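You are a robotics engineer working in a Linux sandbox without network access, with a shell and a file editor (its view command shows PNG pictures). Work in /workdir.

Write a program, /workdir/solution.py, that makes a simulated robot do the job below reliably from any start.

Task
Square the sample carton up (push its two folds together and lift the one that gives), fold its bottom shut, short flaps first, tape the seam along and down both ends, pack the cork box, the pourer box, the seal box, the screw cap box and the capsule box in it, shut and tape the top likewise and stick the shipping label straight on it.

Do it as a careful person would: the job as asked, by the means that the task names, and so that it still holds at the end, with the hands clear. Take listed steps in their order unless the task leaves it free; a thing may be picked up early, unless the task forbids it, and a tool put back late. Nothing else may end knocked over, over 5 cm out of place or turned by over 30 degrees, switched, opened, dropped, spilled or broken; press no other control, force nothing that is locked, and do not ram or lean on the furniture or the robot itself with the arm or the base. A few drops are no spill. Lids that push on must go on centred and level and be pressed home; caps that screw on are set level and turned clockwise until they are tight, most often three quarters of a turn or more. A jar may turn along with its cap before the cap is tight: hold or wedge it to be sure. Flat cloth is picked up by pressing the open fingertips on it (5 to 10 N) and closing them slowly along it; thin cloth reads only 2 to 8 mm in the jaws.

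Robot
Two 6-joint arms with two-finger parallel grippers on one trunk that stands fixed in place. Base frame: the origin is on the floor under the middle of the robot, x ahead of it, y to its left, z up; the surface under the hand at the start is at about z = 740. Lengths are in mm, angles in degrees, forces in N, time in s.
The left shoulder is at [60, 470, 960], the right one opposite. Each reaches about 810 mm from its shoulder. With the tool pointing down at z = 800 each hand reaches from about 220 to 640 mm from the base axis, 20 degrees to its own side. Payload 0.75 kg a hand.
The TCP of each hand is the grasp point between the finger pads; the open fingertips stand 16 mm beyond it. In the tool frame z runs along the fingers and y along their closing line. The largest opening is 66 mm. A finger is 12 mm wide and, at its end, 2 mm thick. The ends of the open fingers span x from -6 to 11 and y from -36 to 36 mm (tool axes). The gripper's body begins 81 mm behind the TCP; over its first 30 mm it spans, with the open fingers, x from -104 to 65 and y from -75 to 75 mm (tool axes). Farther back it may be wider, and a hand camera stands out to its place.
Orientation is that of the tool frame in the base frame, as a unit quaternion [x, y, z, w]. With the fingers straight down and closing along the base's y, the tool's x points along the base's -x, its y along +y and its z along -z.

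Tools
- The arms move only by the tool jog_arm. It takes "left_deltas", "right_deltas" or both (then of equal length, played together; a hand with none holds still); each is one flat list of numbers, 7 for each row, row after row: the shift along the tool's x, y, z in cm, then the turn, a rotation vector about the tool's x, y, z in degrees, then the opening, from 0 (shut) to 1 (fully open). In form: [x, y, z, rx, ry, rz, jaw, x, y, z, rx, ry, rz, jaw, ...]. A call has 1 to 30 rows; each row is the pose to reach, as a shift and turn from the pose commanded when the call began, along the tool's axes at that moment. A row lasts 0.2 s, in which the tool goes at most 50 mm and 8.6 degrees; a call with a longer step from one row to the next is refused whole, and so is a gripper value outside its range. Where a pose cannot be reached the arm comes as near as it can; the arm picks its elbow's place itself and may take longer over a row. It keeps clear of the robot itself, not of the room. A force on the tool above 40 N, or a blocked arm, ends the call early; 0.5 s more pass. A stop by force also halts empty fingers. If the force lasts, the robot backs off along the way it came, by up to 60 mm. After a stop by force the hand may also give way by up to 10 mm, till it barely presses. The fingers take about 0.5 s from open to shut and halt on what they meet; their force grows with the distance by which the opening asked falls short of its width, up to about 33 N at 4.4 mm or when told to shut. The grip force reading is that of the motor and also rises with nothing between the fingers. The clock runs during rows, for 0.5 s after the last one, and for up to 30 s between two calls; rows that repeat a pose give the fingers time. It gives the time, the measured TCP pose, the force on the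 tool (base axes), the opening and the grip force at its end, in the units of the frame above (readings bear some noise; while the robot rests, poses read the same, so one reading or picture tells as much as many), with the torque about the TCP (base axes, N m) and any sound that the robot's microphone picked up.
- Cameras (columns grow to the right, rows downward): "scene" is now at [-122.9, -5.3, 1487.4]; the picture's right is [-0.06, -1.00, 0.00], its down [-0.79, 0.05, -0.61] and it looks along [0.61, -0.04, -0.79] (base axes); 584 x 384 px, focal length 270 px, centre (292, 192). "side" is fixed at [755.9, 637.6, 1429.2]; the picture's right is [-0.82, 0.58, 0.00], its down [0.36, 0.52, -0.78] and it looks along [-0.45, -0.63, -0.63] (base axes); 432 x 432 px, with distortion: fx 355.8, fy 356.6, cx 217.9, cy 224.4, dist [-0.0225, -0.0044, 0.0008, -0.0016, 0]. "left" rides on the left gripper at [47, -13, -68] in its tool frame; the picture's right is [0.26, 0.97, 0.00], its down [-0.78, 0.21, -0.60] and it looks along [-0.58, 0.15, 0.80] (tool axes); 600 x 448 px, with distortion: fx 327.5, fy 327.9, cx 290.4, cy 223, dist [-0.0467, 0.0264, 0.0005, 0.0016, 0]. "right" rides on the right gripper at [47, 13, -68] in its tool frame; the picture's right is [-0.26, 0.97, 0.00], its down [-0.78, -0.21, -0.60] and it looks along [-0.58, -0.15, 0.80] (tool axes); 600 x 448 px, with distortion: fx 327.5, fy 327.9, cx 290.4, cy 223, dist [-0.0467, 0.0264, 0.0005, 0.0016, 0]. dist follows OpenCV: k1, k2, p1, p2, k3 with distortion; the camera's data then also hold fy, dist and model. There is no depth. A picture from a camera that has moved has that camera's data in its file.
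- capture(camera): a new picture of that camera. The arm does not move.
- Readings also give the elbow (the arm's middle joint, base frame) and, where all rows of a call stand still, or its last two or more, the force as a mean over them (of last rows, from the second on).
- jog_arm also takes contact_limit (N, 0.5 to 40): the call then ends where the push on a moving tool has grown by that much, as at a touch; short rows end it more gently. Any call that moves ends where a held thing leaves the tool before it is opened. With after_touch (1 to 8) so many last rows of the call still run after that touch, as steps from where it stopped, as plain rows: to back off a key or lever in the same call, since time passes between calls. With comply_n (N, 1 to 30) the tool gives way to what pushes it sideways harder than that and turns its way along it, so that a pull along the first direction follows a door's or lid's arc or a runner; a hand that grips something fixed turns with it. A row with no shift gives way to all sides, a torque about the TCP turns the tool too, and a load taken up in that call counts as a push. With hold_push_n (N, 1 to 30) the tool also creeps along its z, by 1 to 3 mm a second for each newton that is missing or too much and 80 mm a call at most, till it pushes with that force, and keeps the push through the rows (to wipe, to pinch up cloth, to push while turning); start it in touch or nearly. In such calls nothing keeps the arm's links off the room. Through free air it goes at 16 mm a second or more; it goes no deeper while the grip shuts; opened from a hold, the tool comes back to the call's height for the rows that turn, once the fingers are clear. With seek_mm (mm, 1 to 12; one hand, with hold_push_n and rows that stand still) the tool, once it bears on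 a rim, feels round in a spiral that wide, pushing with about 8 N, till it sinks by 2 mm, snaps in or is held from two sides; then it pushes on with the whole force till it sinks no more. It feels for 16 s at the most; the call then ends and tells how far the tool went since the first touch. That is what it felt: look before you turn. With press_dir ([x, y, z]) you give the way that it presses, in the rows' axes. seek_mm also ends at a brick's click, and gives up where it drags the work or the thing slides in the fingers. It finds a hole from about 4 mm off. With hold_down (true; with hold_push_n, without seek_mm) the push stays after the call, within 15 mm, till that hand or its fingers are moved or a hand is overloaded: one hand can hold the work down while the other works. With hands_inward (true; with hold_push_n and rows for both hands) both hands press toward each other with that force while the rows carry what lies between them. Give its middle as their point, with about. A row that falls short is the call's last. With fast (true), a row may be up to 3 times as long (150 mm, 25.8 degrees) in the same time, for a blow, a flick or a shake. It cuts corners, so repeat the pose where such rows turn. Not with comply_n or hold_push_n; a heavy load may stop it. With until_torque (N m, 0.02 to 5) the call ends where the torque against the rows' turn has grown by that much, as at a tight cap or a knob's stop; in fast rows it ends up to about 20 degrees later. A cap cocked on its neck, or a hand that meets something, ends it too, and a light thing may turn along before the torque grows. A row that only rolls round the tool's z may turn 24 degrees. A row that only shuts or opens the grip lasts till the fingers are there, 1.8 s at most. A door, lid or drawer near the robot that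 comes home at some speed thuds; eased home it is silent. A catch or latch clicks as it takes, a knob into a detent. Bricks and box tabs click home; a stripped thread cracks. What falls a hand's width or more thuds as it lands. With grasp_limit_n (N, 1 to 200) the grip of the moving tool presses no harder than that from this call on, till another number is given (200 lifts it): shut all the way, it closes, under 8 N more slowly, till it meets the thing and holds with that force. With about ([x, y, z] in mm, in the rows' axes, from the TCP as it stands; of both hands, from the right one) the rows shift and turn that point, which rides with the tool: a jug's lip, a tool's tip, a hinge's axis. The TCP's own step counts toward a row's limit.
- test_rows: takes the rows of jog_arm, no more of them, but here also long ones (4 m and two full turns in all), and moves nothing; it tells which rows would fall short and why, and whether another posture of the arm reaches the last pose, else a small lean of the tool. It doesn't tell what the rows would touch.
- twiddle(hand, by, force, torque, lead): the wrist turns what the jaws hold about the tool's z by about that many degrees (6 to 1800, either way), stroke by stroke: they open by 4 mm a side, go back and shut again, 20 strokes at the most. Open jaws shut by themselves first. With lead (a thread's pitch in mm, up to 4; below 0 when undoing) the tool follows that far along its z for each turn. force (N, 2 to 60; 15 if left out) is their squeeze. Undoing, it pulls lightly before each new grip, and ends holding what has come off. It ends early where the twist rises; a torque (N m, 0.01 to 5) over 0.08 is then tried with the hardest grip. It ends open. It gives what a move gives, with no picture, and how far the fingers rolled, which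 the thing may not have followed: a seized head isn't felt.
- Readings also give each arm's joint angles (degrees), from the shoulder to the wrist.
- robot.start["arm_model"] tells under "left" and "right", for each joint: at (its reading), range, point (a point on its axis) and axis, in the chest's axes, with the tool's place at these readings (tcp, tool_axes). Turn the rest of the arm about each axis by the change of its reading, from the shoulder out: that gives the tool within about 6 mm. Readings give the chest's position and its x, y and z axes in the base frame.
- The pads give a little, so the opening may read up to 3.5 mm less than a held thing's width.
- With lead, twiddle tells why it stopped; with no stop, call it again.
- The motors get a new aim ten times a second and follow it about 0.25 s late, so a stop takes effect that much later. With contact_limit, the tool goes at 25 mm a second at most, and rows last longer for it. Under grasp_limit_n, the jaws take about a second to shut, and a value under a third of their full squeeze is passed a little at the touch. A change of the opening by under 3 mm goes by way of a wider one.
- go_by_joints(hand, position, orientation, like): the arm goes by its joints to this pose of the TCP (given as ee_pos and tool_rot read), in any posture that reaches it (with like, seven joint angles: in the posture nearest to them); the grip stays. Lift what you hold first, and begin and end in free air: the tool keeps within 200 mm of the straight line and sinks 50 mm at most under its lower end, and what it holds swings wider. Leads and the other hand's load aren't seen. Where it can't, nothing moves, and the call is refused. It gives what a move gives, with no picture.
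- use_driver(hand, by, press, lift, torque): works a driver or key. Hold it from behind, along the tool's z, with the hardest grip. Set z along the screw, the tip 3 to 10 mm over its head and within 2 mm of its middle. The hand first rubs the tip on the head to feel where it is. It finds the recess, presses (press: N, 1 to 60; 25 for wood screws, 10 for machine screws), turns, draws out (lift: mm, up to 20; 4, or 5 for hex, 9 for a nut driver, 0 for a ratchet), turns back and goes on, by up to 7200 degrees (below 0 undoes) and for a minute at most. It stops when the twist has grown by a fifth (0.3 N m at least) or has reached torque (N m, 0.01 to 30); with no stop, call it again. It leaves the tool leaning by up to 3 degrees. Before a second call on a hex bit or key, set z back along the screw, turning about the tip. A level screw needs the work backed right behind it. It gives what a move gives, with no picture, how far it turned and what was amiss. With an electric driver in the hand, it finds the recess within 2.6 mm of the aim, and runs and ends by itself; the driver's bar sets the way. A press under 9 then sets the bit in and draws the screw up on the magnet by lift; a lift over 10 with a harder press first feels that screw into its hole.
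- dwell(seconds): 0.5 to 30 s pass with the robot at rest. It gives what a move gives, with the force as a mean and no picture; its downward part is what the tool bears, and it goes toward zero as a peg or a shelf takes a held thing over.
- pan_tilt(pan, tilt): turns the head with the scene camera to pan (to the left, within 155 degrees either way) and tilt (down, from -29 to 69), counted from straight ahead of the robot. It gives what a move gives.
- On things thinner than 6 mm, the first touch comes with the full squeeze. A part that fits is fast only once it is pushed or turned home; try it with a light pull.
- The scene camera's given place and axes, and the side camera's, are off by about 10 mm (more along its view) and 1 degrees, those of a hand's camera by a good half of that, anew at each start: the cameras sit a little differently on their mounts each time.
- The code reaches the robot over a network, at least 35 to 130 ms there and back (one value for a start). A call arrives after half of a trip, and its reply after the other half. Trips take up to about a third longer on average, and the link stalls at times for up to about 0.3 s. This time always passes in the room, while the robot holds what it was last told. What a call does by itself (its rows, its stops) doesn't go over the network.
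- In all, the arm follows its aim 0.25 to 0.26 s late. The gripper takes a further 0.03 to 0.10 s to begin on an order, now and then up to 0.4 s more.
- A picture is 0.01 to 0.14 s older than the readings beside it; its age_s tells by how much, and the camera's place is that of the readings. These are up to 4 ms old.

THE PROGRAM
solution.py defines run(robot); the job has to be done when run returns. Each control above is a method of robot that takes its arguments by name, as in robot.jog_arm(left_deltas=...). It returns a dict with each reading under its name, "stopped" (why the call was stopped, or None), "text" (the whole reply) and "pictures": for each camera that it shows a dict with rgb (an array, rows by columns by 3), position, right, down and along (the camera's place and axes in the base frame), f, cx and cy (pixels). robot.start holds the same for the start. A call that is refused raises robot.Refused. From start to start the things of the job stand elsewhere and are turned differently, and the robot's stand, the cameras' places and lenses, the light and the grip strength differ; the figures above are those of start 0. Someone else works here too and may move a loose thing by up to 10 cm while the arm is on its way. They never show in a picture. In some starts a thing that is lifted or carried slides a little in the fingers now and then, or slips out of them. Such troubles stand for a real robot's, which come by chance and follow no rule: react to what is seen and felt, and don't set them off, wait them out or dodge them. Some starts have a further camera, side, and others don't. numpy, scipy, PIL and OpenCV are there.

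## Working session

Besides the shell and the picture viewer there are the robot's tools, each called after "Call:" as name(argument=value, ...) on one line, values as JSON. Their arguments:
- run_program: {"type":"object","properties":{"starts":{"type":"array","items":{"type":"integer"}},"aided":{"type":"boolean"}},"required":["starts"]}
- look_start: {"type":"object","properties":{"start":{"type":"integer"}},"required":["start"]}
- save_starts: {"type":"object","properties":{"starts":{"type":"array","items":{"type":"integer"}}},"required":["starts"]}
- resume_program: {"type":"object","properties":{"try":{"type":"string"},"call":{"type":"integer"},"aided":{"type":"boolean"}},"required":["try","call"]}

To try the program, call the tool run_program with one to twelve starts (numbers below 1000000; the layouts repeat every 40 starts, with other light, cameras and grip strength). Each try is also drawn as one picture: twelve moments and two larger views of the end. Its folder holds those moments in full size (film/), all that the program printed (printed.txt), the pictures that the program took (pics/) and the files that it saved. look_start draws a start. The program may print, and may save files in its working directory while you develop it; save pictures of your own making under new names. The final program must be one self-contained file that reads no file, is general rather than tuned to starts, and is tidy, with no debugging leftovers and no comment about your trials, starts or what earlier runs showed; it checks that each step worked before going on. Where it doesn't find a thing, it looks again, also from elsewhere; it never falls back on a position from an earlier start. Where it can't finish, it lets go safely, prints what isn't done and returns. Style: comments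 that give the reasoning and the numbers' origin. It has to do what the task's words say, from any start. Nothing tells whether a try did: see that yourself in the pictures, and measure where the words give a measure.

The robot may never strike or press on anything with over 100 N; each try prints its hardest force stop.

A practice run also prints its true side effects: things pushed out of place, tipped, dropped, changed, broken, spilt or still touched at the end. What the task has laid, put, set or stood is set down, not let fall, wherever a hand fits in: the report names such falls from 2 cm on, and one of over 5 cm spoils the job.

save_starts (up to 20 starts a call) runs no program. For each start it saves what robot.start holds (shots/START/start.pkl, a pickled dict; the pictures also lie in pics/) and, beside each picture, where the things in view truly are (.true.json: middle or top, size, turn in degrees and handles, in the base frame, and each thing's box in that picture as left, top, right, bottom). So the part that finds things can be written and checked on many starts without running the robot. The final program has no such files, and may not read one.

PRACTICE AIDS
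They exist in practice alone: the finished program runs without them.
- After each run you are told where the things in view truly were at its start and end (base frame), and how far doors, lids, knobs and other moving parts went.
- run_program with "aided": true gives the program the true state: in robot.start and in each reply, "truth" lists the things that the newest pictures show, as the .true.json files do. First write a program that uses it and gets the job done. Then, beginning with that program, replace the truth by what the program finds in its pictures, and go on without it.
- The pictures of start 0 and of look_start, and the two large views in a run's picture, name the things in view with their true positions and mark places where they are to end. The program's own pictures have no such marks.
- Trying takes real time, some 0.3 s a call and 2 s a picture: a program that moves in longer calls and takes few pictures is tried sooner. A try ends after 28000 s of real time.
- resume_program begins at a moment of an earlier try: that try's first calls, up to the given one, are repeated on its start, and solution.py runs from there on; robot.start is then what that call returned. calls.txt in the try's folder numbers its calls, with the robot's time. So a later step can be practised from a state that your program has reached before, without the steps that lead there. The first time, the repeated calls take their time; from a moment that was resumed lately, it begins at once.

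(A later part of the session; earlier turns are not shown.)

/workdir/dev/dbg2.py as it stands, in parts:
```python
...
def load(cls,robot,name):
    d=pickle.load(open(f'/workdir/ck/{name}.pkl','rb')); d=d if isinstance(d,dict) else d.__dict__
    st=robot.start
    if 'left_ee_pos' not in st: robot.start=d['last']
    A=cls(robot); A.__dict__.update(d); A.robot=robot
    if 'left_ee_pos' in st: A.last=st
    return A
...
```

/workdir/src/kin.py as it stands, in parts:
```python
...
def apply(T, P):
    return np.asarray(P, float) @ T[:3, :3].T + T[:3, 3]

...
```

```bash
cd /workdir; cat src/body.py src/plan.py src/carry.py src/handle.py
```

```text
from kin import *
from scipy.spatial.distance import cdist

TABLE = 740.0

def lattice(*ranges, step=15.0):
    axes = [np.linspace(a, b, max(2, int(np.ceil(abs(b - a) / step)) + 1)) for a, b in ranges]
    P = np.stack(np.meshgrid(*axes, indexing="ij"), -1).reshape(-1, 3)
    return P[np.any((P == P.min(0)) | (P == P.max(0)), 1)]

def finger_points():
    P = []
    for z in (16, 8, -2, -12, -23, -34, -45, -57):
        f = min((16 - z) / 61, 1)
        for x in np.linspace(-4 - 21 * f, 9 + 16 * f, 2 if f < 0.2 else 3):
            P += [[x, 0, z], [x, 2 + 25 * f, z]]
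    return np.array(P)

FINGER = finger_points()
PALM = np.vstack([lattice((-22, 22), (-76, 76), (-92, -68), step=24), lattice((45, 65), (-22, 22), (-92, -64), step=22),
                  lattice((-112, -65), (-25, 25), (-135, -92), step=25), lattice((-65, 45), (-15, 15), (-125, -95), step=30),
                  lattice((-32, 32), (-36, 36), (-230, -92), step=36)])
LINK_RADIUS = 32.0

def hand_points(opening, spare=0):
    """The gripper's skin in the tool frame, without the last `spare` mm of the fingers."""
    F = FINGER[FINGER[:, 2] <= 16 - spare] + [0, opening / 2, 0]
    return np.vstack([F, F * [1, -1, 1], PALM])

def link_points(hand, q):
    P = fk(hand, q, True)[1]
    return np.vstack([np.linspace(P[2], P[3], 9), np.linspace(P[0], P[2], 5)[1:-1]])

def skin(blocks, step=20.0):
    return np.vstack([apply(T, lattice(*[(-s / 2, s / 2) for s in size], step=step)) for T, size in blocks])

class Blocks:
    """Upright or turned cuboids, each a (pose of its middle, size)."""
    def __init__(self, blocks):
        self.axes = np.hstack([T[:3, :3] for T, _ in blocks])
        self.origin = np.hstack([T[:3, 3] @ T[:3, :3] for T, _ in blocks])
        self.half = np.hstack([size for _, size in blocks]) / 2

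    def distances(self, P):
        d = (np.abs(P @ self.axes - self.origin) - self.half).reshape(len(P), -1, 3)
        out = np.maximum(d, 0)
        return np.sqrt(np.einsum("ijk,ijk->ij", out, out)) + np.minimum(d.max(2), 0)

    def distance(self, P):
        return self.distances(P).min()

FIXED = [(pose([600, 0, TABLE - 50]), [1000, 2400, 100]), (pose([-100, 0, 783]), [500, 1300, 100]),
         (pose([-190, 0, 1200]), [120, 120, 800]), (pose([30, 470, 875]), [190, 130, 90]), (pose([30, -470, 875]), [190, 130, 90])]

LENGTH, WIDTH, FLAP, CARD = 244.0, 173.0, 86.0, 3.2
LONG_WALL, SHORT_WALL = 101.0, 94.0
BOTTOM_UP, UPRIGHT = FLAP + LONG_WALL, CARD + LONG_WALL

class Carton:
    """The squared carton standing on the table. u runs along the seam, away from the left arm; v across it; z up from the long flaps' creases."""
    def __init__(self, x, y, yaw, rim, flaps=(0, 0, 0, 0)):
        self.x, self.y, self.yaw, self.rim, self.flaps = x, y, yaw, rim, tuple(flaps)
        self.T = pose([x, y, TABLE + rim], yawed(yaw))
        self.u, self.v = self.T[:3, 0], self.T[:3, 1]

    def at(self, u, v, z):
        return apply(self.T, [u, v, z])

    def folded(self, *flaps):
        return Carton(self.x, self.y, self.yaw, self.rim, flaps)

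    def placed(self, x, y, yaw):
        return Carton(x, y, yaw, self.rim, self.flaps)

    def hinge(self, k):
        """Frame on the crease of flap k (0, 1: short at -u, +u; 2, 3: long at -v, +v): x along it, y inward, z up."""
        p, a = (((-LENGTH / 2, 0, -3.5), -90), ((LENGTH / 2, 0, -3.5), 90), ((0, -WIDTH / 2, 0), 0), ((0, WIDTH / 2, 0), 180))[k]
        return self.T @ pose(p, yawed(a))

    def on_flap(self, k, angle, r, along=0, off=0):
        """The point on the outer face of flap k, r from its crease, when the flap is folded in by that angle; `along` is its v or u."""
        return apply(self.hinge(k) @ pose([0, 0, 0], rx(np.radians(-angle))), [along * (-1, 1, 1, -1)[k], -CARD - off, r])

    def blocks(self):
        out = []
        for k, angle in enumerate(self.flaps):
            H, width, depth = self.hinge(k), (WIDTH, LENGTH)[k > 1], self.rim - 3.5 * (k < 2)
            out.append((H @ pose([0, -CARD / 2, -depth / 2]), [width, CARD, depth]))
            out.append((H @ pose([0, 0, 0], rx(np.radians(-angle))) @ pose([0, -CARD / 2, FLAP / 2]), [width - 4, CARD, FLAP]))
        return out

# Gun frame: origin in the roller's middle, x along the handle toward the roller, y to the side where the tape runs, z along the roller.
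ROLLER = 12.0
GUN = [(pose([-229, -34, 0]), [132, 22, 28]), (pose([-103, -61, 0]), [107, 76, 58]), (pose([-103, -61, 0]), [76, 107, 58]),
       (pose([-22, -10, 0]), [68, 44, 56])]
from arms import *
from body import *

REACH = 580.0
OTHER = {"left": "right", "right": "left"}
REST = {"left": np.radians([-10, -35, 105, 0, 75, 0]), "right": np.radians([10, -35, 105, 0, 75, 0])}

class Mover(Arms):
    def __init__(self, robot):
        super().__init__(robot)
        self.things = {}
        self.held = {h: np.zeros((0, 3)) for h in HANDS}

    def room(self, skip=(), **instead):
        things = {**self.things, **instead}
        return Blocks(FIXED + [b for name, blocks in things.items() if name not in skip for b in blocks])

    def shape(self, h, opening=None, spare=0):
        return np.vstack([hand_points(66 * self.jaw[h] if opening is None else opening, spare), self.held[h]])

    def ease(self, h, poses):
        """The least reserve, in degrees or half-millimetres, that the arm has in joint travel and reach along these poses."""
        worst, last = 99.0, None
        for T in poses:
            q, d = ik(h, T), np.linalg.norm(wrist(h, T))
            if q is None or (last is not None and np.abs(q - last).max() > 1.6):
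                return -50 - abs(d - 400) / 10
            worst, last = min(worst, margin(q - self.offset[h]), (REACH - d) / 1.5, (d - 215) / 2), q
        return worst

    def clearance(self, h, q, shape, room):
        return min(room.distance(apply(fk(h, q), shape)), room.distance(link_points(h, q)) - LINK_RADIUS)

    def apart(self, h, q, shape, q2=None):
        o = OTHER[h]
        q2 = self.goal[o] if q2 is None else q2
        mine, its = apply(fk(h, q), shape), apply(fk(o, q2), self.shape(o))
        a, b = link_points(h, q), link_points(o, q2)
        return min(cdist(mine, its).min() - 4, cdist(mine, b).min() - LINK_RADIUS, cdist(a, its).min() - LINK_RADIUS, cdist(a, b).min() - 2 * LINK_RADIUS)

    def rate(self, h, poses, shape, rooms, floor=-99, other=None):
        worst = self.ease(h, poses)
        for i, T in enumerate(poses):
            if worst < max(floor, -40):
                break
            q = ik(h, T)
            worst = min(worst, self.clearance(h, q, shape, rooms[i] if isinstance(rooms, list) else rooms) - 3)
            if other is not None:
                worst = min(worst, self.apart(h, q, shape, other) - 8)
        return worst

    def choose(self, what, options, rate, enough=12.0):
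        """The first of the options (best liked first) with enough reserve, or else the one with the most."""
        best, top = None, -99
        for option in options:
            value = rate(option, top)
            if value > top:
                best, top = option, value
            if top >= enough:
                break
        self.note(what, best, top)
        if top < -2:
            raise Stuck(f"no way to {what}")
        return best

    def note(self, what, best, top):
        print("  plan", what, best if np.size(np.array(best, object)) < 9 else "", round(top, 1))

    def route(self, h, goal, opening=None, skip=()):
        shape, room, start = self.shape(h, opening), self.room(skip), self.goal[h]
        free = lambda q: min(self.clearance(h, q, shape, room), self.apart(h, q, shape) - 5)
        ends = [(fk(h, q)[:3, 3], free(q) - 1.5) for q in (start, goal)]

        def leg(a, b):
            reach = np.abs(b - a) @ [600, 600, 450, 200, 250, 120]
            for q in np.linspace(a, b, int(reach / 22) + 3)[1:-1]:
                need = min([22] + [gap_ + 0.15 * np.linalg.norm(fk(h, q)[:3, 3] - p) for p, gap_ in ends])
                if free(q) < need or margin(q - self.offset[h]) < -1:
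                    return False
            return True

        def ways_out(q):
            T = fk(h, q)
            for up, back in ((0, 0), (50, 0), (30, 50), (110, 20), (80, 90), (190, 60)):
                via = ik(h, shifted(backed(T, back), up * UP))
                if via is not None and np.abs(via - q).max() < 1.2 and (up == 0 or leg(q, via)):
                    yield via
            for lift in (20, 40):
                via = q - np.radians([0, lift, 0, 0, 0, 0])
                if leg(q, via):
                    yield via

        if leg(start, goal):
            return [goal]
        outs, ins = list(ways_out(start)), list(ways_out(goal))
        for a, b in sorted(((a, b) for a in outs for b in ins), key=lambda ab: np.abs(np.diff([start, *ab, goal], axis=0)).max(1).sum()):
            if leg(a, b):
                return [a, b, goal]
        rng = np.random.default_rng(0)
        for k in range(60):
            a, b = outs[rng.integers(len(outs))], ins[rng.integers(len(ins))]
            via = np.r_[REST[h][:3], (a + b)[3:] / 2] + np.radians(rng.normal(0, 1, 6) * [35, 15, 20, 30, 20, 30]) * (k > 0)
            if free(via) > 22 and leg(a, via) and leg(via, b):
                return [a, via, b, goal]
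        raise Stuck(f"the {h} arm finds no free way to {fk(h, goal)[:3, 3].round()}")

    def go(self, h, target, jaw=None, pace=1.0, skip=()):
        goal = target if np.ndim(target) == 1 else ik(h, target)
        if goal is None or margin(goal - self.offset[h]) < -1:
            raise Stuck(f"the {h} hand cannot reach {np.round(target[:3, 3])}")
        if gap(self.tcp(h), self.want(h))[0] > 9:
            self.resync(h)
        self.trim[h] = np.zeros(6)
        path = [self.goal[h]]
        for q in self.route(h, goal, 66 * max(self.jaw[h], jaw or 0), skip):
            n = np.ceil(max(np.degrees(np.abs(q - path[-1])).max() / 7.5, gap(fk(h, q), fk(h, path[-1]))[0] / 42) / pace)
            path += list(np.linspace(path[-1], q, int(n) + 1)[1:])
        if len(path) > 1:
            path[-1:] = [0.75 * path[-1] + 0.25 * path[-2], path[-1]]
        stopped = self.play({h: path[1:] or path}, {} if jaw is None else {h: jaw})
        if stopped:
            raise Stuck(f"the {h} arm met something on its way: {stopped}")
from plan import *

SIDE = {"left": -1, "right": 1}
CLASP = {"left": 1.0, "right": 0.25}

def middle(C):
    return C.T @ pose([0, 0, -LONG_WALL / 2])

def clasp(h, M, tilt, roll, press, high=0):
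    """Both open fingertips on the end wall on this hand's side; M is the frame in the middle of the four walls."""
    out = LENGTH / 2 + CARD - press + 6.5 * abs(sind(tilt))
    return M @ tip_at([SIDE[h] * out, 0, high], aimed(90 + 90 * SIDE[h], tilt, roll))

class Carrier(Mover):
    def place(self, C):
        self.carton, self.things["carton"] = C, C.blocks()

    def carry(self, frames, tilts, result, high=0, press=14):
        """Clasp the carton by its end walls, lead its middle through these frames and let go. tilts: options (first, midway, last)."""
        room, own = self.room(["carton"]), Blocks([(inv(frames[0]) @ T, size) for T, size in self.things["carton"]])
        ways = {}
        for h in HANDS:
            shape, stub = hand_points(66 * CLASP[h]), hand_points(66 * CLASP[h], 45)

            def way(option):
                roll, angles = option
                t = np.interp(np.linspace(0, 1, len(frames)), [0, 0.5, 1], angles)
                return ([clasp(h, frames[0], t[0], roll, -30, high)] + [clasp(h, M, a, roll, press, high) for M, a in zip(frames, t)]
                        + [clasp(h, frames[-1], t[-1], roll, -30, high)])

            def rate(option, floor):
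                gaps = [own.distance(apply(clasp(h, np.eye(4), t, option[0], 0, high), stub)) for t in option[1]]
                return min(min(gaps) + 4, self.rate(h, way(option), shape, room, floor))

            ways[h] = way(self.choose("carry the carton", [(roll, t) for t in tilts for roll in (0, 180)], rate))
        for h in HANDS:
            self.go(h, ways[h][0], jaw=CLASP[h])
        for part, step in ((slice(1, 2), 10), (slice(2, -1), 18), (slice(-1, None), 10)):
            if self.move(**{h: ways[h][part] for h in HANDS}, step=step, deg=6):
                raise Stuck("the carton met something")
            self.watch("carry")
        self.place(result)

    def shift_carton(self, x, y, yaw, lift=12, high=0):
        C = self.carton
        a, b = middle(C), middle(C.placed(x, y, yaw))
        frames = [a] + [shifted(blend(a, b, f), lift * UP) for f in np.linspace(0, 1, 9)] + [b]
        self.carry(frames, [(t, t, t) for t in (35, 42, 28, 50, 58, 15)], C.placed(x, y, yaw), high)

    def overturn(self, x, y, yaw):
        C = self.carton
        low = CARD + LONG_WALL / 2
        frames = [middle(C)]
        for f in np.linspace(0, 1, 19):
            z = np.interp(f, [0, 0.15, 0.55, 1], [155, 180, 180, low + 25])
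            frames.append(pose([C.x + f * (x - C.x), C.y + f * (y - C.y), TABLE + z], yawed(C.yaw + f * (yaw - C.yaw)) @ rx(np.pi * f)))
        frames.append(shifted(frames[-1], -27 * UP))
        tilts = [(a, m, -b) for b in (38, 44, 30) for a in (25, 40, 10) for m in (0, -15, 15, -30, 30)]
        self.carry(frames, tilts, Carton(x, y, yaw, UPRIGHT), high=-12)

    def watch(self, tag):
        pass
from flaps import *

def grip_on_gun(slant, at=-180):
    return pose([at, -34, 0], tool([cosd(slant), 0, sind(slant)], ydir=[0, 1, 0]))

def gun_over(C, u, z, lean, v=0):
    """The gun with its roller at (u, v, z) of the carton, on its way toward -u; lean 0 is nose down, above 0 the handle trails."""
    a, b = -cosd(lean) * UP - sind(lean) * C.u, sind(lean) * UP - cosd(lean) * C.u
    return pose(C.at(u, v, z), np.column_stack([a, b, np.cross(a, b)]))

def lying(x, y, yaw):
    return pose([x, y, TABLE + 29], yawed(yaw) @ np.diag([1, -1, -1]))
```

```bash
cd /workdir; cat src/pack.py src/flaps.py dev/dbg2.py; cat runs/050_start8/solution.py
```

```text
from carry import *

BOXES = {"cork": (90, 50, 38), "pourer": (100, 48, 40), "seal": (70, 45, 34), "screw cap": (92, 50, 36), "capsule": (85, 42, 40)}
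FLOOR = CARD + 3.5
BOX_WEIGHT = 1.0
# u of the middle, v of the edge that lands first, side toward which the box lies from that edge, and what it stands on.
SLOTS = {"cork": (55, -25, 1, None), "pourer": (55, -24, 1, "cork"), "seal": (-48, 30, 1, None),
         "screw cap": (-50, -6, -1, None), "capsule": (-49, -7, -1, "screw cap")}

def standing(name, x, y, yaw):
    return pose([x, y, TABLE + BOXES[name][2] / 2], yawed(yaw))

def grip_on_box(name, tilt, skew=0, depth=5):
    return pose([0, 0, BOXES[name][2] / 2 - depth], aimed(skew, 90 - tilt))

def in_slot(C, name, roll, reverse):
    (u, v, side, under), (_, width, height) = SLOTS[name], BOXES[name]
    edge = C.T @ pose([u, v, FLOOR + (BOXES[under][2] if under else 0) - C.rim], rx(np.radians(side * roll)))
    return edge @ pose([0, side * width / 2, height / 2], yawed(180 * reverse))

class Packer(Carrier):
    def put(self, name, B):
        self.boxes[name], self.things[name] = B, [(B, BOXES[name])]

    def pick_way(self, name, B, end, tilt, skew=0):
        T = B @ pose([0, 0, 0], yawed(180 * end)) @ grip_on_box(name, tilt, skew)
        return [shifted(T, 55 * UP), shifted(T, 20 * UP), T]

    def slot_way(self, h, C, name, tilt, roll, reverse, lean):
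        """From the slot up to above the flaps; on the way the hand leans by `lean` toward its own end of the carton, which spares reach."""
        T = shifted(in_slot(C, name, roll, reverse) @ grip_on_box(name, tilt), 3 * UP)
        rise = TABLE + UPRIGHT + FLAP + 55 + lean / 2 - T[2, 3]
        leans = SIDE[h] * lean * np.array([0, 0, 0, 0, 0.15, 0.35, 0.55, 0.8, 1])
        return [shifted(swung(T, T[:3, 3], C.v, a), z * UP - 1.6 * a * C.u) for z, a in zip(np.linspace(0, rise, 9), leans)]

    def slot_options(self, h, name, C):
        """For each tilt of the grip, the best way into the box's slot: (reserve, way). The walls are taken thick, so no point slips through them."""
        walls = [(C.hinge(k) @ pose([0, -25, FLAP - 100]), [LENGTH + 100, 50, 200]) for k in range(4)]
        room = Blocks(FIXED + walls + [(in_slot(C, n, 0, 0), BOXES[n]) for n in list(BOXES)[:list(BOXES).index(name)]])
        hand, rated = hand_points(BOXES[name][1] + 8), {}
        for tilt, reverse, lean, roll in product((0, 8, 26, 33, 40, -8), (0, 1), (0, 12, 24, 36), range(0, 33, 3)):
            way, best = self.slot_way(h, C, name, tilt, roll, reverse, lean), rated.get(tilt, (0,))[0] + 0.4
            value = self.rate(h, way, hand, room, best)
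            if value > best:
                box = skin([(inv(grip_on_box(name, tilt)), BOXES[name])], 35)
                value = min(value, *(room.distance(apply(T, box)) for T in way[1:]))
            if value > best:
                rated[tilt] = (value, way, roll, reverse, lean)
        return rated

    def pick(self, h, name, way, g):
        width = BOXES[name][1]
        self.go(h, way[0], jaw=min(1.0, (width + 17) / 66))
        self.settle(h, tol=1.5)
        if self.move(**{h: way[1:]}, step=14):
            raise Stuck(f"the hand met something at the {name} box")
        self.grip(**{h: 0.0}, hold=4)
        self.watch("gripped")
        del self.things[name]
        self.held[h], self.load[h] = skin([(inv(g), BOXES[name])], 30), (BOX_WEIGHT, np.zeros(3))
        self.move(**{h: way[0]}, step=20)
        self.watch("lifted")

    def release(self, h, name, B, way):
        """Lower the box along the way (given from its end), let go and come back."""
        self.go(h, way[-1])
        self.settle(h, tol=1.5)
        self.watch("over")
        stopped = self.move(**{h: way[-2::-1]}, step=22)
        self.watch("down")
        self.held[h], self.load[h] = np.zeros((0, 3)), None
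        self.grip(**{h: (BOXES[name][1] + 8) / 66}, hold=2)
        self.move(**{h: way[1:]}, step=30)
        self.put(name, B)
        self.watch("free")

    def best_pick(self, h, name, B, grips, room, enough):
        shape, best = hand_points(min(66, BOXES[name][1] + 17)), (-99, None)
        for grip in grips:
            value = self.rate(h, self.pick_way(name, B, *grip), shape, room, best[0])
            best = max(best, (value, grip), key=lambda pair: pair[0])
            if value >= enough:
                break
        return best

    def slot_plan(self, h, name, C):
        """The hand's tilt in the slot, its way there, and the grips that suit it: up to 12 degrees off, as the box may land on one end."""
        rated = self.slot_options(h, name, C)
        if not rated:
            raise Stuck(f"the {name} box cannot be reached into the carton")
        tilt = max(rated, key=lambda t: rated[t][0])
        return tilt, rated[tilt][1], [(end, tilt + off) for off in (0, -6, 6, -12, 12) for end in (0, 1)]

    def pack(self, name):
        C, h = self.carton, "left"
        tilt, way, grips = self.slot_plan(h, name, C)
        value, grip = self.best_pick(h, name, self.boxes[name], grips, self.room([name]), 8)
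        if value < 3:
            self.stage(name, C)
            value, grip = self.best_pick(h, name, self.boxes[name], grips, self.room([name]), 8)
        print("  pack", name, value, grip, tilt)
        self.pick(h, name, self.pick_way(name, self.boxes[name], *grip), grip_on_box(name, grip[1]))
        dip = BOXES[name][0] / 2 * sind(abs(grip[1] - tilt))
        self.release(h, name, in_slot(C, name, 0, 0), [shifted(T, dip * UP) for T in way])

    def stage(self, name, C, keep_out=()):
        """Set a box where it is out of the way and can later be taken into the carton standing as C."""
        h, size = "left", BOXES[name]
        room, later = self.room([name]), self.room([name], carton=C.blocks())
        taken = Blocks([b for n, blocks in self.things.items() if n != name for b in blocks] + list(keep_out))
        final = self.slot_plan(h, name, C)[2][:2]
        value, grip = self.best_pick(h, name, self.boxes[name], [(end, tilt) for tilt in (0, 15, -15, 30, -30, 42, 52) for end in (0, 1)], room, 8)
        if value < -2:
            raise Stuck(f"the {name} box cannot be taken")
        here, best = self.boxes[name][:3, 3], (-99, None)
        spots = [standing(name, x, y, yaw) for x in range(240, 600, 20) for y in range(100, 420, 20) for yaw in range(0, 180, 30)]
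        for S in sorted(spots, key=lambda S: np.linalg.norm(S[:2, 3] - [400, 300])):
            outline = skin([(S, size)], 25)
            value = min(taken.distance(outline) - 14, self.on_table(outline))
            if value > max(best[0], 0):
                value = min(value, self.best_pick(h, name, S, final, later, 10)[0])
            if value > max(best[0], 0):
                setting, down = self.best_pick(h, name, S, [(0, grip[1]), (1, grip[1])], room, 10)
                best = max(best, (min(value, setting), (S, down)), key=lambda pair: pair[0])
            if best[0] >= 9:
                break
        if best[0] < 0:
            raise Stuck(f"no room for the {name} box")
        S, down = best[1]
        print("  stage", name, grip, S[:2, 3], round(heading(S[:3, 0])), best[0])
        self.pick(h, name, self.pick_way(name, self.boxes[name], *grip), grip_on_box(name, grip[1]))
        self.release(h, name, S, [shifted(T, UP) for T in self.pick_way(name, S, *down)[::-1]])

    def on_table(self, P):
        return min(P[:, 0].min() - 240, 375 - P[:, 1].max())
from pack import *

def astride(C, h, over, angle, r, off=0):
    """Jaws astride a long flap (the near one for the left hand), the inner fingertip on the short flap at this hand's end.
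    With `over` the hand is upside down. Either way the finger's lower edge slopes by 11 degrees."""
    s = SIDE[h]
    R = aimed(C.yaw + 90 + 90 * s, 30 if over else 26, 180 * over)
    return tip_at(C.on_flap(s > 0, angle, r, s * WIDTH / 2, off), R, x=np.interp(angle, [20, 50], [9, -4] if over else [-4, 9]))

def forked(C, h, over, angle, back=0):
    T = shifted(astride(C, h, over, 101.5, 49), (min(27 * np.tan(np.radians(angle)), 38) - 4) * UP)
    return backed(swung(T, C.at(0, SIDE[h] * WIDTH / 2, 0), C.u, SIDE[h] * angle), back)

def on_long_flap(C, h, style, angle, off=0):
    """Shut fingertips on a long flap (the near one for the left hand)."""
    s, (over, slant, pitch) = SIDE[h], style
    return tip_at(C.on_flap(2 + (s > 0), angle, 68, 18 * s, off), aimed(C.yaw + 90 + 90 * s + slant, pitch, 180 * over))

def on_both_flaps(C, angle, opening, u=-25, off=0):
    r = (WIDTH / 2 - opening / 2 + CARD * cosd(angle)) / sind(angle)
    return tip_at(C.at(u, 0, r * cosd(angle) + CARD * sind(angle) + off), aimed(C.yaw, 52), x=9)

class Folder(Packer):
    def stroke(self, where, styles, stops, **kw):
        stopped = self.move(**{h: [where(self.carton, h, styles[h], *np.atleast_1d(stop)) for stop in stops] for h in HANDS}, **kw)
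        if stopped:
            raise Stuck(f"a flap does not give: {stopped}")

    def fold_short_flaps(self):
        C, room, over = self.carton, self.room(["carton"]), {}
        for h in HANDS:
            way = lambda o: [astride(C, h, o, 0, 66, 35), astride(C, h, o, 50, 58)] + [forked(C, h, o, a) for a in range(0, 61, 12)] + [forked(C, h, o, 58, 85)]
            over[h] = self.choose("fold a short flap", (0, 1), lambda o, floor: self.rate(h, way(o), hand_points(66), room, floor))
            self.go(h, way(over[h])[0], jaw=1.0)
        self.stroke(astride, over, [(0, 66, 4)], step=12)
        self.stroke(astride, over, [(a, np.interp(a, [0, 100], [66, 49])) for a in range(10, 51, 10)], step=6)
        self.watch("50")
        self.stroke(astride, over, [(a, np.interp(a, [0, 100], [66, 49])) for a in range(60, 101, 10)], step=6)
        self.stroke(forked, over, [0], step=6)
        self.watch("down")
        self.grip(left=[0.8, 0.6, 0.4, 0.19], right=[0.8, 0.6, 0.4, 0.19], hold=1)
        self.watch("fork")
        for a in (15, 30, 45, 58):
            self.stroke(forked, over, [a - 10, a - 5, a], step=6, deg=4)
            self.watch(a)
        self.stroke(forked, over, [(58, 85)], step=15)
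        self.watch("out")
        self.place(C.folded(86, 86, 26, 26))

    def fold_long_flaps(self):
        C, room, style = self.carton, self.room(["carton"]), {}
        for h in HANDS:
            way = lambda o: [on_long_flap(C, h, o, 25, 30), on_long_flap(C, h, o, 55), on_long_flap(C, h, o, 92), on_long_flap(C, h, o, 40, 30)]
            styles = [(over, slant, pitch) for slant, pitch in ((25, 45), (30, 35), (18, 55), (40, 40), (14, 42)) for over in (0, 1)]
            style[h] = self.choose("fold a long flap", styles, lambda o, floor: self.rate(h, way(o), hand_points(0), room, floor))
            self.go(h, way(style[h])[0], jaw=0.0)
        self.stroke(on_long_flap, style, [(25, 4)], step=12)
        for a in (45, 65, 92):
            self.stroke(on_long_flap, style, [a - 20, a - 10, a], step=6)
            self.watch(a)
        self.stroke(on_long_flap, style, [(70, 0), (45, 8), (40, 30)], step=15)
        self.watch("off")
        self.place(C.folded(87, 87, 48, 48))
"""development helpers for the src/ modules: logging, checkpoints, truth"""
import sys; sys.path.insert(0,'/workdir/src')
import pickle, glob, os, time
from plan import *
np.set_printoptions(precision=1,suppress=True,linewidth=220,legacy='1.25')
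CAL={8:{'right':([2.34,.14,-.35,-6.02,-.03,-.72],[1.65,3.24,.13,-.08,-.03,-.7]),'left':([.84,-.35,.45,-3.26,-1.66,.11],[.02,6.62,-6.75,-.18,-.38,.11])}}
LOG=[]
def shot(A,cam,tag=''):
    r=A.call('capture',camera=cam); p=r['pictures'][cam]
    LOG.append(dict(n=A.calls,tag=tag,cam=cam,pic=p,q={h:A.joints(h) for h in HANDS},raw={h:A.read_joints(h) for h in HANDS},truth=r.get('truth'),op={h:A.opening(h) for h in HANDS}))
    pickle.dump(LOG,open('log.pkl','wb'))
    return r
def save(A,name):
    robot=A.robot; A.robot=None; run=os.path.basename(os.getcwd())
    pickle.dump(A.__dict__,open(f'/workdir/ck/{run}_{name}.pkl','wb')); A.robot=robot
    print('CHECKPOINT',run,name,'call',A.calls,'t',A.last['t'])
def load(cls,robot,name):
    d=pickle.load(open(f'/workdir/ck/{name}.pkl','rb')); d=d if isinstance(d,dict) else d.__dict__
    st=robot.start
    if 'left_ee_pos' not in st: robot.start=d['last']
    A=cls(robot); A.__dict__.update(d); A.robot=robot
    if 'left_ee_pos' in st: A.last=st
    return A
def push(A,h):
    q=A.joints(h); tau=STIFF*(q-A.goal[h])*1e3; J=jac(h,q); P=J[:3]+np.cross(J[3:].T,16*fk(h,q)[:3,2]).T
    w=np.array([1,1,1,.5,.5,.1])
    return np.linalg.lstsq(P.T*w[:,None],tau*w,rcond=None)[0]
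def tube(wall,flaps):
    t=np.radians(wall); side=173*np.array([np.cos(t),0,np.sin(t)]); A,B=np.array([-122.,0,0]),np.array([122.,0,0]); out={}
    for name,a,b in (("front",A,B),("right",B,B+side),("back",B+side,A+side),("left",A+side,A)):
        x=unit(b-a); W=pose((a+b)/2,np.column_stack([x,[0,1,0],np.cross(x,[0,1,0])])); half=50.5 if name in('front','back') else 47.
        out[name+' wall']=W[:3,3]
        for end,s in (("top",1),("bottom",-1)):
            out[f'{name} {end} flap']=(W@pose([0,s*half,0],rx(s*np.radians(flaps.get(f'{name} {end} flap',0))))@pose([0,s*43,0]))[:3,3]
    return out
def parts(truth): return {t['name'][14:] or 'front wall':t for t in truth if t['name'].startswith('sample carton') and 'centre' in t}
def true_frame(truth):
    """frame of the tube's middle: x from left to right wall, y toward the top, z front to back"""
    p=parts(truth); th=([p[k]['now'] for k in ('left wall','right wall') if k in p]+[180-p[k]['now'] for k in ('back wall',) if k in p]+[90])[0]
    fl={k:t['now'] for k,t in p.items() if k.endswith('flap')}; M=tube(th,fl); mid=(M['left wall']+M['right wall'])/2
    ks=[k for k in p if k in M]; a=np.array([M[k]-mid for k in ks]); b=np.array([p[k]['centre'] for k in ks],float)
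    R=Rot.align_vectors(b-b.mean(0),a-a.mean(0))[0].as_matrix()
    return pose(b.mean(0)-R@a.mean(0),R),th,fl
def true_carton(truth):
    F,th,fl=true_frame(truth); up=F[2,1]>0; end='top' if up else 'bottom'
    names=['left','right']+(['back','front'] if up else ['front','back'])
    return Carton(F[0,3],F[1,3],heading(F[:3,0]),UPRIGHT if up else BOTTOM_UP,[fl.get(f'{n} {end} flap',-0.1) for n in names]),F,th
BOX={'cork':(90,50,38),'pourer':(100,48,40),'seal':(70,45,34),'screw cap':(92,50,36),'capsule':(85,42,40)}
def true_things(A,truth):
    for t in truth:
        n=t['name']
        if n.endswith(' box'): A.things[n[:-4]]=[(pose(t['centre'],yawed(t['yaw'])),BOX[n[:-4]])]
        if n=='label feeder': A.things['feeder']=[(pose(t['centre'],yawed(t['yaw'])),[125,160,80])]
        if n=='leaflet': A.things['leaflet']=[(pose(t['centre'],yawed(t['yaw'])),t['size'])]
def state(A,tag,cam='scene'):
    r=shot(A,cam,tag); C,F,th=true_carton(r['truth'])
    print(A.calls,tag,*[f"{h[0]}F{push(A,h).round().astype(int).tolist()}".replace(' ','') for h in HANDS],f"c{F[:3,3].round().astype(int).tolist()} yaw {C.yaw:.1f} tilt {np.degrees(np.arccos(abs(F[2,1]))):.1f} th {th:.1f}",np.round(C.flaps).astype(int).tolist())
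    return C,r
def gun_state(A,r,grip):
    for t in r['truth']:
        if 'gun' in t['name']:
            G=A.tcp('right')@inv(grip); c=apply(inv(G),t['centre'])-[-142,-52,0]
            return f"gun off {c.round()} op {A.opening('right')} F {push(A,'right').round()} e {gap(A.tcp('right'),A.want('right'))[1]:.1f}d"
    return f"no gun op {A.opening('right')} F {push(A,'right').round()}"
def force_at(A,h):
    q=A.joints(h); tau=STIFF*(q-A.goal[h])*1e3; J=jac(h,q); R=fk(h,q)[:3,:3]; P=J[:3]+np.cross(J[3:].T,R@A.point[h]).T
    K=P@np.diag(1e-3/STIFF)@P.T
    return A.push[h]-np.linalg.solve(K,-P@(q-A.goal[h]))
MOUNT={'left':pose([47,-13,-68],Rot.from_matrix(np.array([[.26,.97,0],[-.78,.21,-.6],[-.58,.15,.8]]).T).as_matrix()),'right':pose([47,13,-68],Rot.from_matrix(np.array([[-.26,.97,0],[-.78,-.21,-.6],[-.58,-.15,.8]]).T).as_matrix())}
def peek(A,h,target,az,els=(20,35,50),ds=(200,160,260),daz=(0,20,-20,40,-40)):
    def T(o):
        a,e,d,roll=o; R=aimed(az+a,e,roll)@rz(np.pi/2); return pose(np.asarray(target)-d*R[:,2],R)@inv(MOUNT[h])
    room=A.room(); sh=A.shape(h)
    o=A.choose('peek',[(a,e,d,r) for a in daz for e in els for d in ds for r in (0,180,90,-90)],lambda o,f:A.rate(h,[T(o)],sh,room,f,A.goal[OTHER[h]]),20)
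    A.go(h,T(o)); return shot(A,h)
def true_boxes(A,truth):
    for t in truth:
        if t['name'].endswith(' box'): A.put(t['name'][:-4],pose(t['centre'],yawed(t['yaw'])))
def box_line(A,truth,names=None):
    C=A.carton; out=[]
    for t in truth:
        n=t['name'][:-4]
        if t['name'].endswith(' box') and (names is None or n in names): out.append(f"{n} {(apply(inv(C.T),t['centre'])+[0,0,C.rim]).round().astype(int).tolist()} y{wrap(t['yaw']-C.yaw,180):.0f} t{t['tilt']}")
    return '; '.join(out)
def standing_carton(truth):
    t=[t for t in truth if t['name']=='sample carton'][0]; up=t['centre'][2]<835; p=parts(truth)
    c=np.array(t['centre'])+yawed(t['yaw'])[:,1]*(-88.1 if up else 88.1); end='top' if up else 'bottom'
    names=['left','right']+(['back','front'] if up else ['front','back'])
    return Carton(c[0],c[1],t['yaw'],UPRIGHT if up else BOTTOM_UP,[p.get(f'{n} {end} flap',{}).get('now',-0.4) for n in names]),t
def stand(A,tag,cam='scene'):
    r=shot(A,cam,tag); C,t=standing_carton(r['truth'])
    print(A.calls,tag,*[f"{h[0]}F{force_at(A,h).round().astype(int).tolist()}".replace(' ','') for h in HANDS],f"c({C.x:.0f},{C.y:.0f}) yaw {C.yaw:.0f} tilt {t['tilt']}",np.round(C.flaps).astype(int).tolist())
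    return C,r
import sys; sys.path[:0]=['/workdir/dev']
from dbg2 import *
from handle import *
def run(robot):
    A=Folder(robot); A.boxes={}
    for h in HANDS: A.offset[h]=np.radians(CAL[8][h][0]); A.goal[h]=A.joints(h)
    r=shot(A,'scene'); true_things(A,r['truth']); true_boxes(A,r['truth'])
    rng=np.random.default_rng(1)
    for h,n in (('left','capsule'),('right','cork')):
        A.go(OTHER[h],REST[OTHER[h]])
        v,g=A.best_pick(h,n,A.boxes[n],[(e,t) for t in (0,15,30,42) for e in (0,1)],A.room([n]),8); print(v,g)
        way=[shifted(T,-10*UP) for T in A.pick_way(n,A.boxes[n],*g)]
        A.pick(h,n,way,grip_on_box(n,g[1],depth=15)); room=A.room(); k=0
        while k<45:
            T=pose([rng.uniform(250,480),SIDE[h]*rng.uniform(-150,330)*-1*-1 if h=='right' and False else -SIDE[h]*rng.uniform(-60,330),rng.uniform(830,1000)],aimed(SIDE[h]*rng.uniform(-10,130),rng.uniform(10,100),rng.uniform(-180,180)))
            if A.rate(h,[T],A.shape(h),room,14,A.goal[OTHER[h]])<14 or np.abs(ik(h,T)-A.goal[h]).max()>1.3: continue
            try: A.go(h,T)
            except Stuck as e: print(e); continue
            shot(A,h,n); k+=1
        A.release(h,n,A.boxes[n],way[::-1])
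```

```bash
cd /workdir; cat > tmp/a50.py <<'E'
import sys; sys.path[:0]=['/workdir/dev']
from dbg2 import *
L=pickle.load(open('runs/050_start8/log.pkl','rb'))
print(len(L))
for e in L[1:4]:
    print(e['tag'],e['cam'],e['op'],[t for t in e['truth'] if t['name'].startswith(e['tag'])])
    print({k:v for k,v in e['pic'].items() if k!='rgb'})
for h,n in (('left','capsule'),('right','cork')):
    for e in L:
        if e['tag']!=n: continue
        t=[t for t in e['truth'] if t['name'].startswith(n)]
        if not t: print('none'); continue
        T=fk(h,e['q'][h])
        print(h,np.degrees(e['raw'][h]).round(),apply(inv(T),t[0]['centre']).round(1),e['op'][h], t[0].get('tilt'), t[0].get('yaw'))
E
python3 tmp/a50.py
```

```text
91
capsule left {'left': 40.0, 'right': 66.0} [{'name': 'capsule box', 'centre': [449.0, 100.0, 933.0], 'size': [85.0, 42.0, 40.0], 'yaw': -9.0, 'tilt': 13, 'foot_top_z': [903.0, 963.0]}]
{'position': array([379.7,  93. , 989.7]), 'right': array([-0.1,  1. ,  0. ]), 'down': array([0.6, 0. , 0.8]), 'along': array([ 0.8,  0.1, -0.6]), 'f': 327.5, 'cx': 290.4, 'cy': 223.0, 'fy': 327.9, 'dist': array([-0.,  0.,  0.,  0.,  0.]), 'model': 'radial', 'age_s': 0.04}
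capsule left {'left': 40.0, 'right': 66.0} [{'name': 'capsule box', 'centre': [438.0, 294.0, 938.0], 'size': [85.0, 42.0, 40.0], 'yaw': 78.0, 'tilt': 11, 'foot_top_z': [912.0, 963.0]}]
{'position': array([ 428.1,  241.6, 1011. ]), 'right': array([-1. , -0. , -0.2]), 'down': array([-0.1,  0.8,  0.6]), 'along': array([ 0.1,  0.6, -0.8]), 'f': 327.5, 'cx': 290.4, 'cy': 223.0, 'fy': 327.9, 'dist': array([-0.,  0.,  0.,  0.,  0.]), 'model': 'radial', 'age_s': 0.043}
capsule left {'left': 40.0, 'right': 66.0} [{'name': 'capsule box', 'centre': [446.0, -28.0, 972.0], 'size': [85.0, 42.0, 40.0], 'yaw': 59.0, 'tilt': 47, 'foot_top_z': [932.0, 1013.0]}]
{'position': array([ 374.8,  -71.1, 1013.6]), 'right': array([-0.6,  0.3, -0.7]), 'down': array([-0.2,  0.8,  0.5]), 'along': array([ 0.8,  0.4, -0.4]), 'f': 327.5, 'cx': 290.4, 'cy': 223.0, 'fy': 327.9, 'dist': array([-0.,  0.,  0.,  0.,  0.]), 'model': 'radial', 'age_s': 0.019}
left [-49.  32.  68.  14.  73. -43.] [-4.   3.   3.9] 40.0 13 -9.0
left [ -27.    9.  102.    4.   59. -106.] [-9.6  3.9  3.7] 40.0 11 78.0
left [ -64.   39.   61.   46.   56. -133.] [-8.7  1.2  2.1] 40.0 47 59.0
left [ -70.   43.   72.   66.   69. -135.] [-7.8  2.6  2.4] 40.0 56 53.0
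left [ -36.    8.  103.    1.   39. -106.] [-8.2  2.5  2.6] 40.3 32 68.0
left [ -19.   20.   86.  -24.   72. -123.] [-10.1   2.2   3.9] 40.0 27 115.0
left [ -23.   48.   76.  -72.   77. -155.] [-10.6  -0.1   3.4] 40.0 70 163.0
left [ -60.   26.   78.   -9.   55. -141.] [-7.4  1.8  1.6] 40.0 26 85.0
left [ -38.   26.   99.   -8.   53. -138.] [-10.1   2.3   4. ] 40.0 9 107.0
left [-49.   4. 127. -42.  25. -99.] [-7.7  2.5  2.3] 40.0 36 86.0
left [-28.  17. 102.  -5.  64. -89.] [-7.3  3.1  4.6] 40.3 7 64.0
left [-63.  19. 100.  66.  37. -72.] [-5.9  0.8  1.6] 40.3 51 -45.0
left [ -65.   27.   63.    2.   89. -135.] [-8.2  3.4  3.6] 40.0 3 69.0
left [-37.   5. 107.   2.  67. -76.] [-6.1  4.   4. ] 40.0 2 40.0
left [ -59.   13.  121.  -12.   19. -110.] [-5.6  2.4  2.4] 40.0 29 61.0
left [-31.  10. 128.  13.  29. -65.] [-4.6  3.   4.8] 40.0 15 26.0
left [-35.  -4. 122.  53.  31. -84.] [-5.5  2.6  2.4] 40.0 46 18.0
left [-60.  34.  94.  74.  53. -12.] [-4.8 -1.4  2.3] 40.0 54 -90.0
left [-53.   9.  98.   2.  74. -63.] [-4.6  2.5  3.8] 40.0 2 10.0
left [-59.  17.  90.  12.  59. -14.] [-4.7 -0.4  3. ] 40.0 18 -50.0
left [-61.   5. 116.  10.  35. -15.] [-4.2 -1.5  2. ] 40.0 27 -51.0
left [-39.   8. 117.  -9.  46. -88.] [-7.2  3.2  4.3] 40.0 15 56.0
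left [  -2.   18.  110.  -52.  111. -103.] [-11.    1.8   5.7] 40.0 77 134.0
left [-35.   8. 113.   5.  64. -71.] [-5.4  3.4  4.9] 40.0 3 35.0
left [-45.  10. 101.   7.  39. -54.] [-4.9  1.6  2.5] 40.0 32 11.0
left [ -19.   19.   89.  -11.   79. -128.] [-10.6   1.8   4.9] 40.0 14 114.0
left [ -49.   22.   78.    6.   46. -120.] [-8.1  1.5  2. ] 40.0 36 66.0
left [ -56.   20.   98.   59.   33. -118.] [-6.7  1.5  1.1] 40.0 49 32.0
left [-59.  37.  68.   9.  79. -80.] [-4.9  3.3  4.3] 40.0 6 20.0
left [-60.  18.  85.   9.  66. -74.] [-5.   2.5  2.9] 40.0 14 13.0
left [ -30.   18.  103.    6.   63. -112.] [-8.7  3.9  5.3] 40.0 3 80.0
left [-36.  -4. 133.   5.  53. -93.] [-6.3  4.1  4.8] 40.0 1 56.0
left [ -51.    2.  113.  -48.   46. -150.] [-9.4  1.6  3. ] 40.0 46 140.0
left [ -41.   29.   91.  -97.   44. -121.] [-8.8  1.6  2.3] 40.0 75 177.0
left [ -20.   22.  111.  -32.   30. -155.] [-10.6  -1.8   3.2] 40.0 27 167.0
left [ -33.    6.  132.    3.   30. -122.] [-9.2  3.1  3.9] 40.0 13 88.0
left [ -44.   29.   95.  -22.   23. -157.] [-8.9  0.5  2.3] 40.0 37 137.0
left [  -5.   12.   98.  -38.   82. -154.] [-10.7  -1.3   3.1] 40.0 42 162.0
left [ -25.   27.   99.  -45.   56. -115.] [-10.6   1.2   4. ] 40.0 39 127.0
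left [ -21.   -5.  116.  -15.   35. -154.] [-10.2  -1.8   1.9] 40.0 38 146.0
left [-28.  13. 112. -37.  51. -97.] [-9.2  2.4  3.8] 40.0 32 96.0
left [-63.  42.  66.  -5.  69. -47.] [-4.1  0.6  3.5] 40.0 10 -13.0
left [-26.  11. 105.   1.  65. -77.] [-7.3  4.4  4.5] 40.0 2 53.0
left [ -51.   18.  100.   -5.   57. -124.] [-8.   3.2  3.7] 40.0 10 78.0
left [ -55.   23.   82.  -40.   46. -160.] [-8.3  1.5  1.9] 40.0 47 140.0
right [ 59.  15. 128. -82.  56.  64.] [-1.9  1.6  0.5] 48.0 59 -119.0
right [ 60.  40.  74. -17.  58. 120.] [-0.4  0.8  2.6] 48.0 16 135.0
right [47. 41. 62. -4. 58. 53.] [-0.7  0.3  2.7] 48.0 9 -178.0
right [49. 47. 59. 20. 48. 89.] [-2.9 -0.2  3.8] 48.0 38 146.0
right [ 79.  39.  77. -43.  65. 131.] [0.6 0.6 3.6] 48.0 32 152.0
right [ 66.  33.  69.   7.  73. 160.] [0.8 1.1 4.2] 48.0 19 89.0
right [ 25.  22.  98.  65.  80. 111.] [-0.7  1.4  2.1] 48.0 68 43.0
right [35. 25. 87.  3. 73. 82.] [-0.8  1.4  1.7] 48.0 13 135.0
right [ 20.   4. 116.  22.  52. 149.] [-1.2 -1.7  1.2] 48.0 29 41.0
right [ 50.  -9. 130. -45.  20. 127.] [1.1 0.4 1.6] 48.0 44 151.0
right [ 64.  12. 110. -52.  29. 161.] [-0.5 -0.5  3.1] 48.0 46 138.0
right [  56.   39.   92. -110.   26.  120.] [ 0.8 -0.   2.4] 48.0 49 -130.0
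right [ 69.  34.  79. -58.  70. 152.] [ 1.9 -0.7  2.3] 48.0 51 121.0
right [ 44.  14. 126. -64.  34.  91.] [-0.6  1.5  0.5] 48.0 28 -164.0
right [ 54.  24.  99. -48.  36.  67.] [-0.6  1.7  1.9] 48.0 30 -149.0
right [  59.   21.  131. -102.   47.   86.] [-1.5  1.6  1. ] 48.0 54 -109.0
right [ 66.  26.  99. -57.  43. 151.] [ 0.2 -0.5  2.6] 48.0 41 141.0
right [ 49.  45.  63.   2.  62. 110.] [-1.2  0.5  2.9] 48.0 19 125.0
right [ 52.  25.  72.   5.  85. 157.] [0.8 0.3 2.9] 48.0 12 77.0
right [ 63.  21. 102. -62.  33. 102.] [-0.2  0.3  2.7] 48.0 37 -167.0
right [58. 44. 63. -2. 59. 74.] [-2.2  1.   3.9] 48.0 11 172.0
right [ 42.  -8. 124.  32.  26.  22.] [-0.8  0.2  2.7] 48.0 36 -175.0
right [54. 36. 79.  9. 56. 17.] [-3.5 -0.8  3.2] 48.0 9 -140.0
right [ 39.   1. 118.   5.  63.  34.] [-0.9  1.9  1.7] 48.0 16 -173.0
right [ 84.  44.  64. -69.  88.  93.] [1.3 3.2 2.1] 48.0 61 -158.0
right [ 47. -15. 124.  -2.  43.  37.] [-0.9  1.4  2.9] 48.0 17 -162.0
right [ 71.  42.  72. -41.  68.  52.] [-1.9  1.5  3.4] 48.0 36 -138.0
right [ 24.   3. 102.   2.  82.  65.] [1.2 1.4 1. ] 48.0 16 141.0
right [56. 25. 91.  6. 64. 94.] [-1.1  1.8  2.7] 48.0 14 145.0
right [ 27.  17. 100.  57.  46. 130.] [-2.1  0.3  2.7] 48.0 57 30.0
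right [ -2.  -6. 138.  55.  67. 120.] [-1.8 -1.1  2.4] 48.0 52 16.0
right [ 33.  44.  66.  47.  68. 104.] [-2.2  2.9  2.6] 48.0 52 87.0
right [ 43.  23. 106. -22.  23.  38.] [-0.9  0.3  1.6] 48.0 17 -148.0
right [ 44. -12. 139.  -0.  41. -35.] [-2.8  1.3  1.2] 48.0 13 -96.0
right [  27.   10.   99.   15.   57. -101.] [-2.7  0.2  1.2] 48.0 17 -56.0
right [ 50.  18.  95.  17.  64. -55.] [-3.1 -1.8  2.2] 48.0 7 -76.0
right [ 50.  37.  82. -12.  39. -19.] [-1.4 -0.5  3.1] 48.0 22 -99.0
right [ 54.  46.  74. -39.  35. -14.] [-0.5  1.6  2.9] 48.0 42 -86.0
right [ 64.  24.  97. -76.  52. -79.] [-3.6 -2.   1.7] 48.0 80 60.0
right [  55.   33.   66.   -2.   86. -104.] [-1.9 -2.1  2.8] 48.0 22 -15.0
right [  42.   -4.  111.   25.   71. -129.] [-1.3 -2.1  2.3] 48.0 12 -14.0
right [-10.   9. 133.  92.  80. -88.] [0.7 0.3 1.3] 48.0 71 -166.0
right [ 37.  51.  62.  52.  51. -25.] [-1.4 -2.5  2.1] 48.0 35 -139.0
right [ 39.  26.  84.   4.  79. -38.] [-3.3  0.7  1.5] 48.0 24 -98.0
right [44. 36. 72. 43. 52. 16.] [-2.5 -1.   3.2] 48.0 39 -160.0
```

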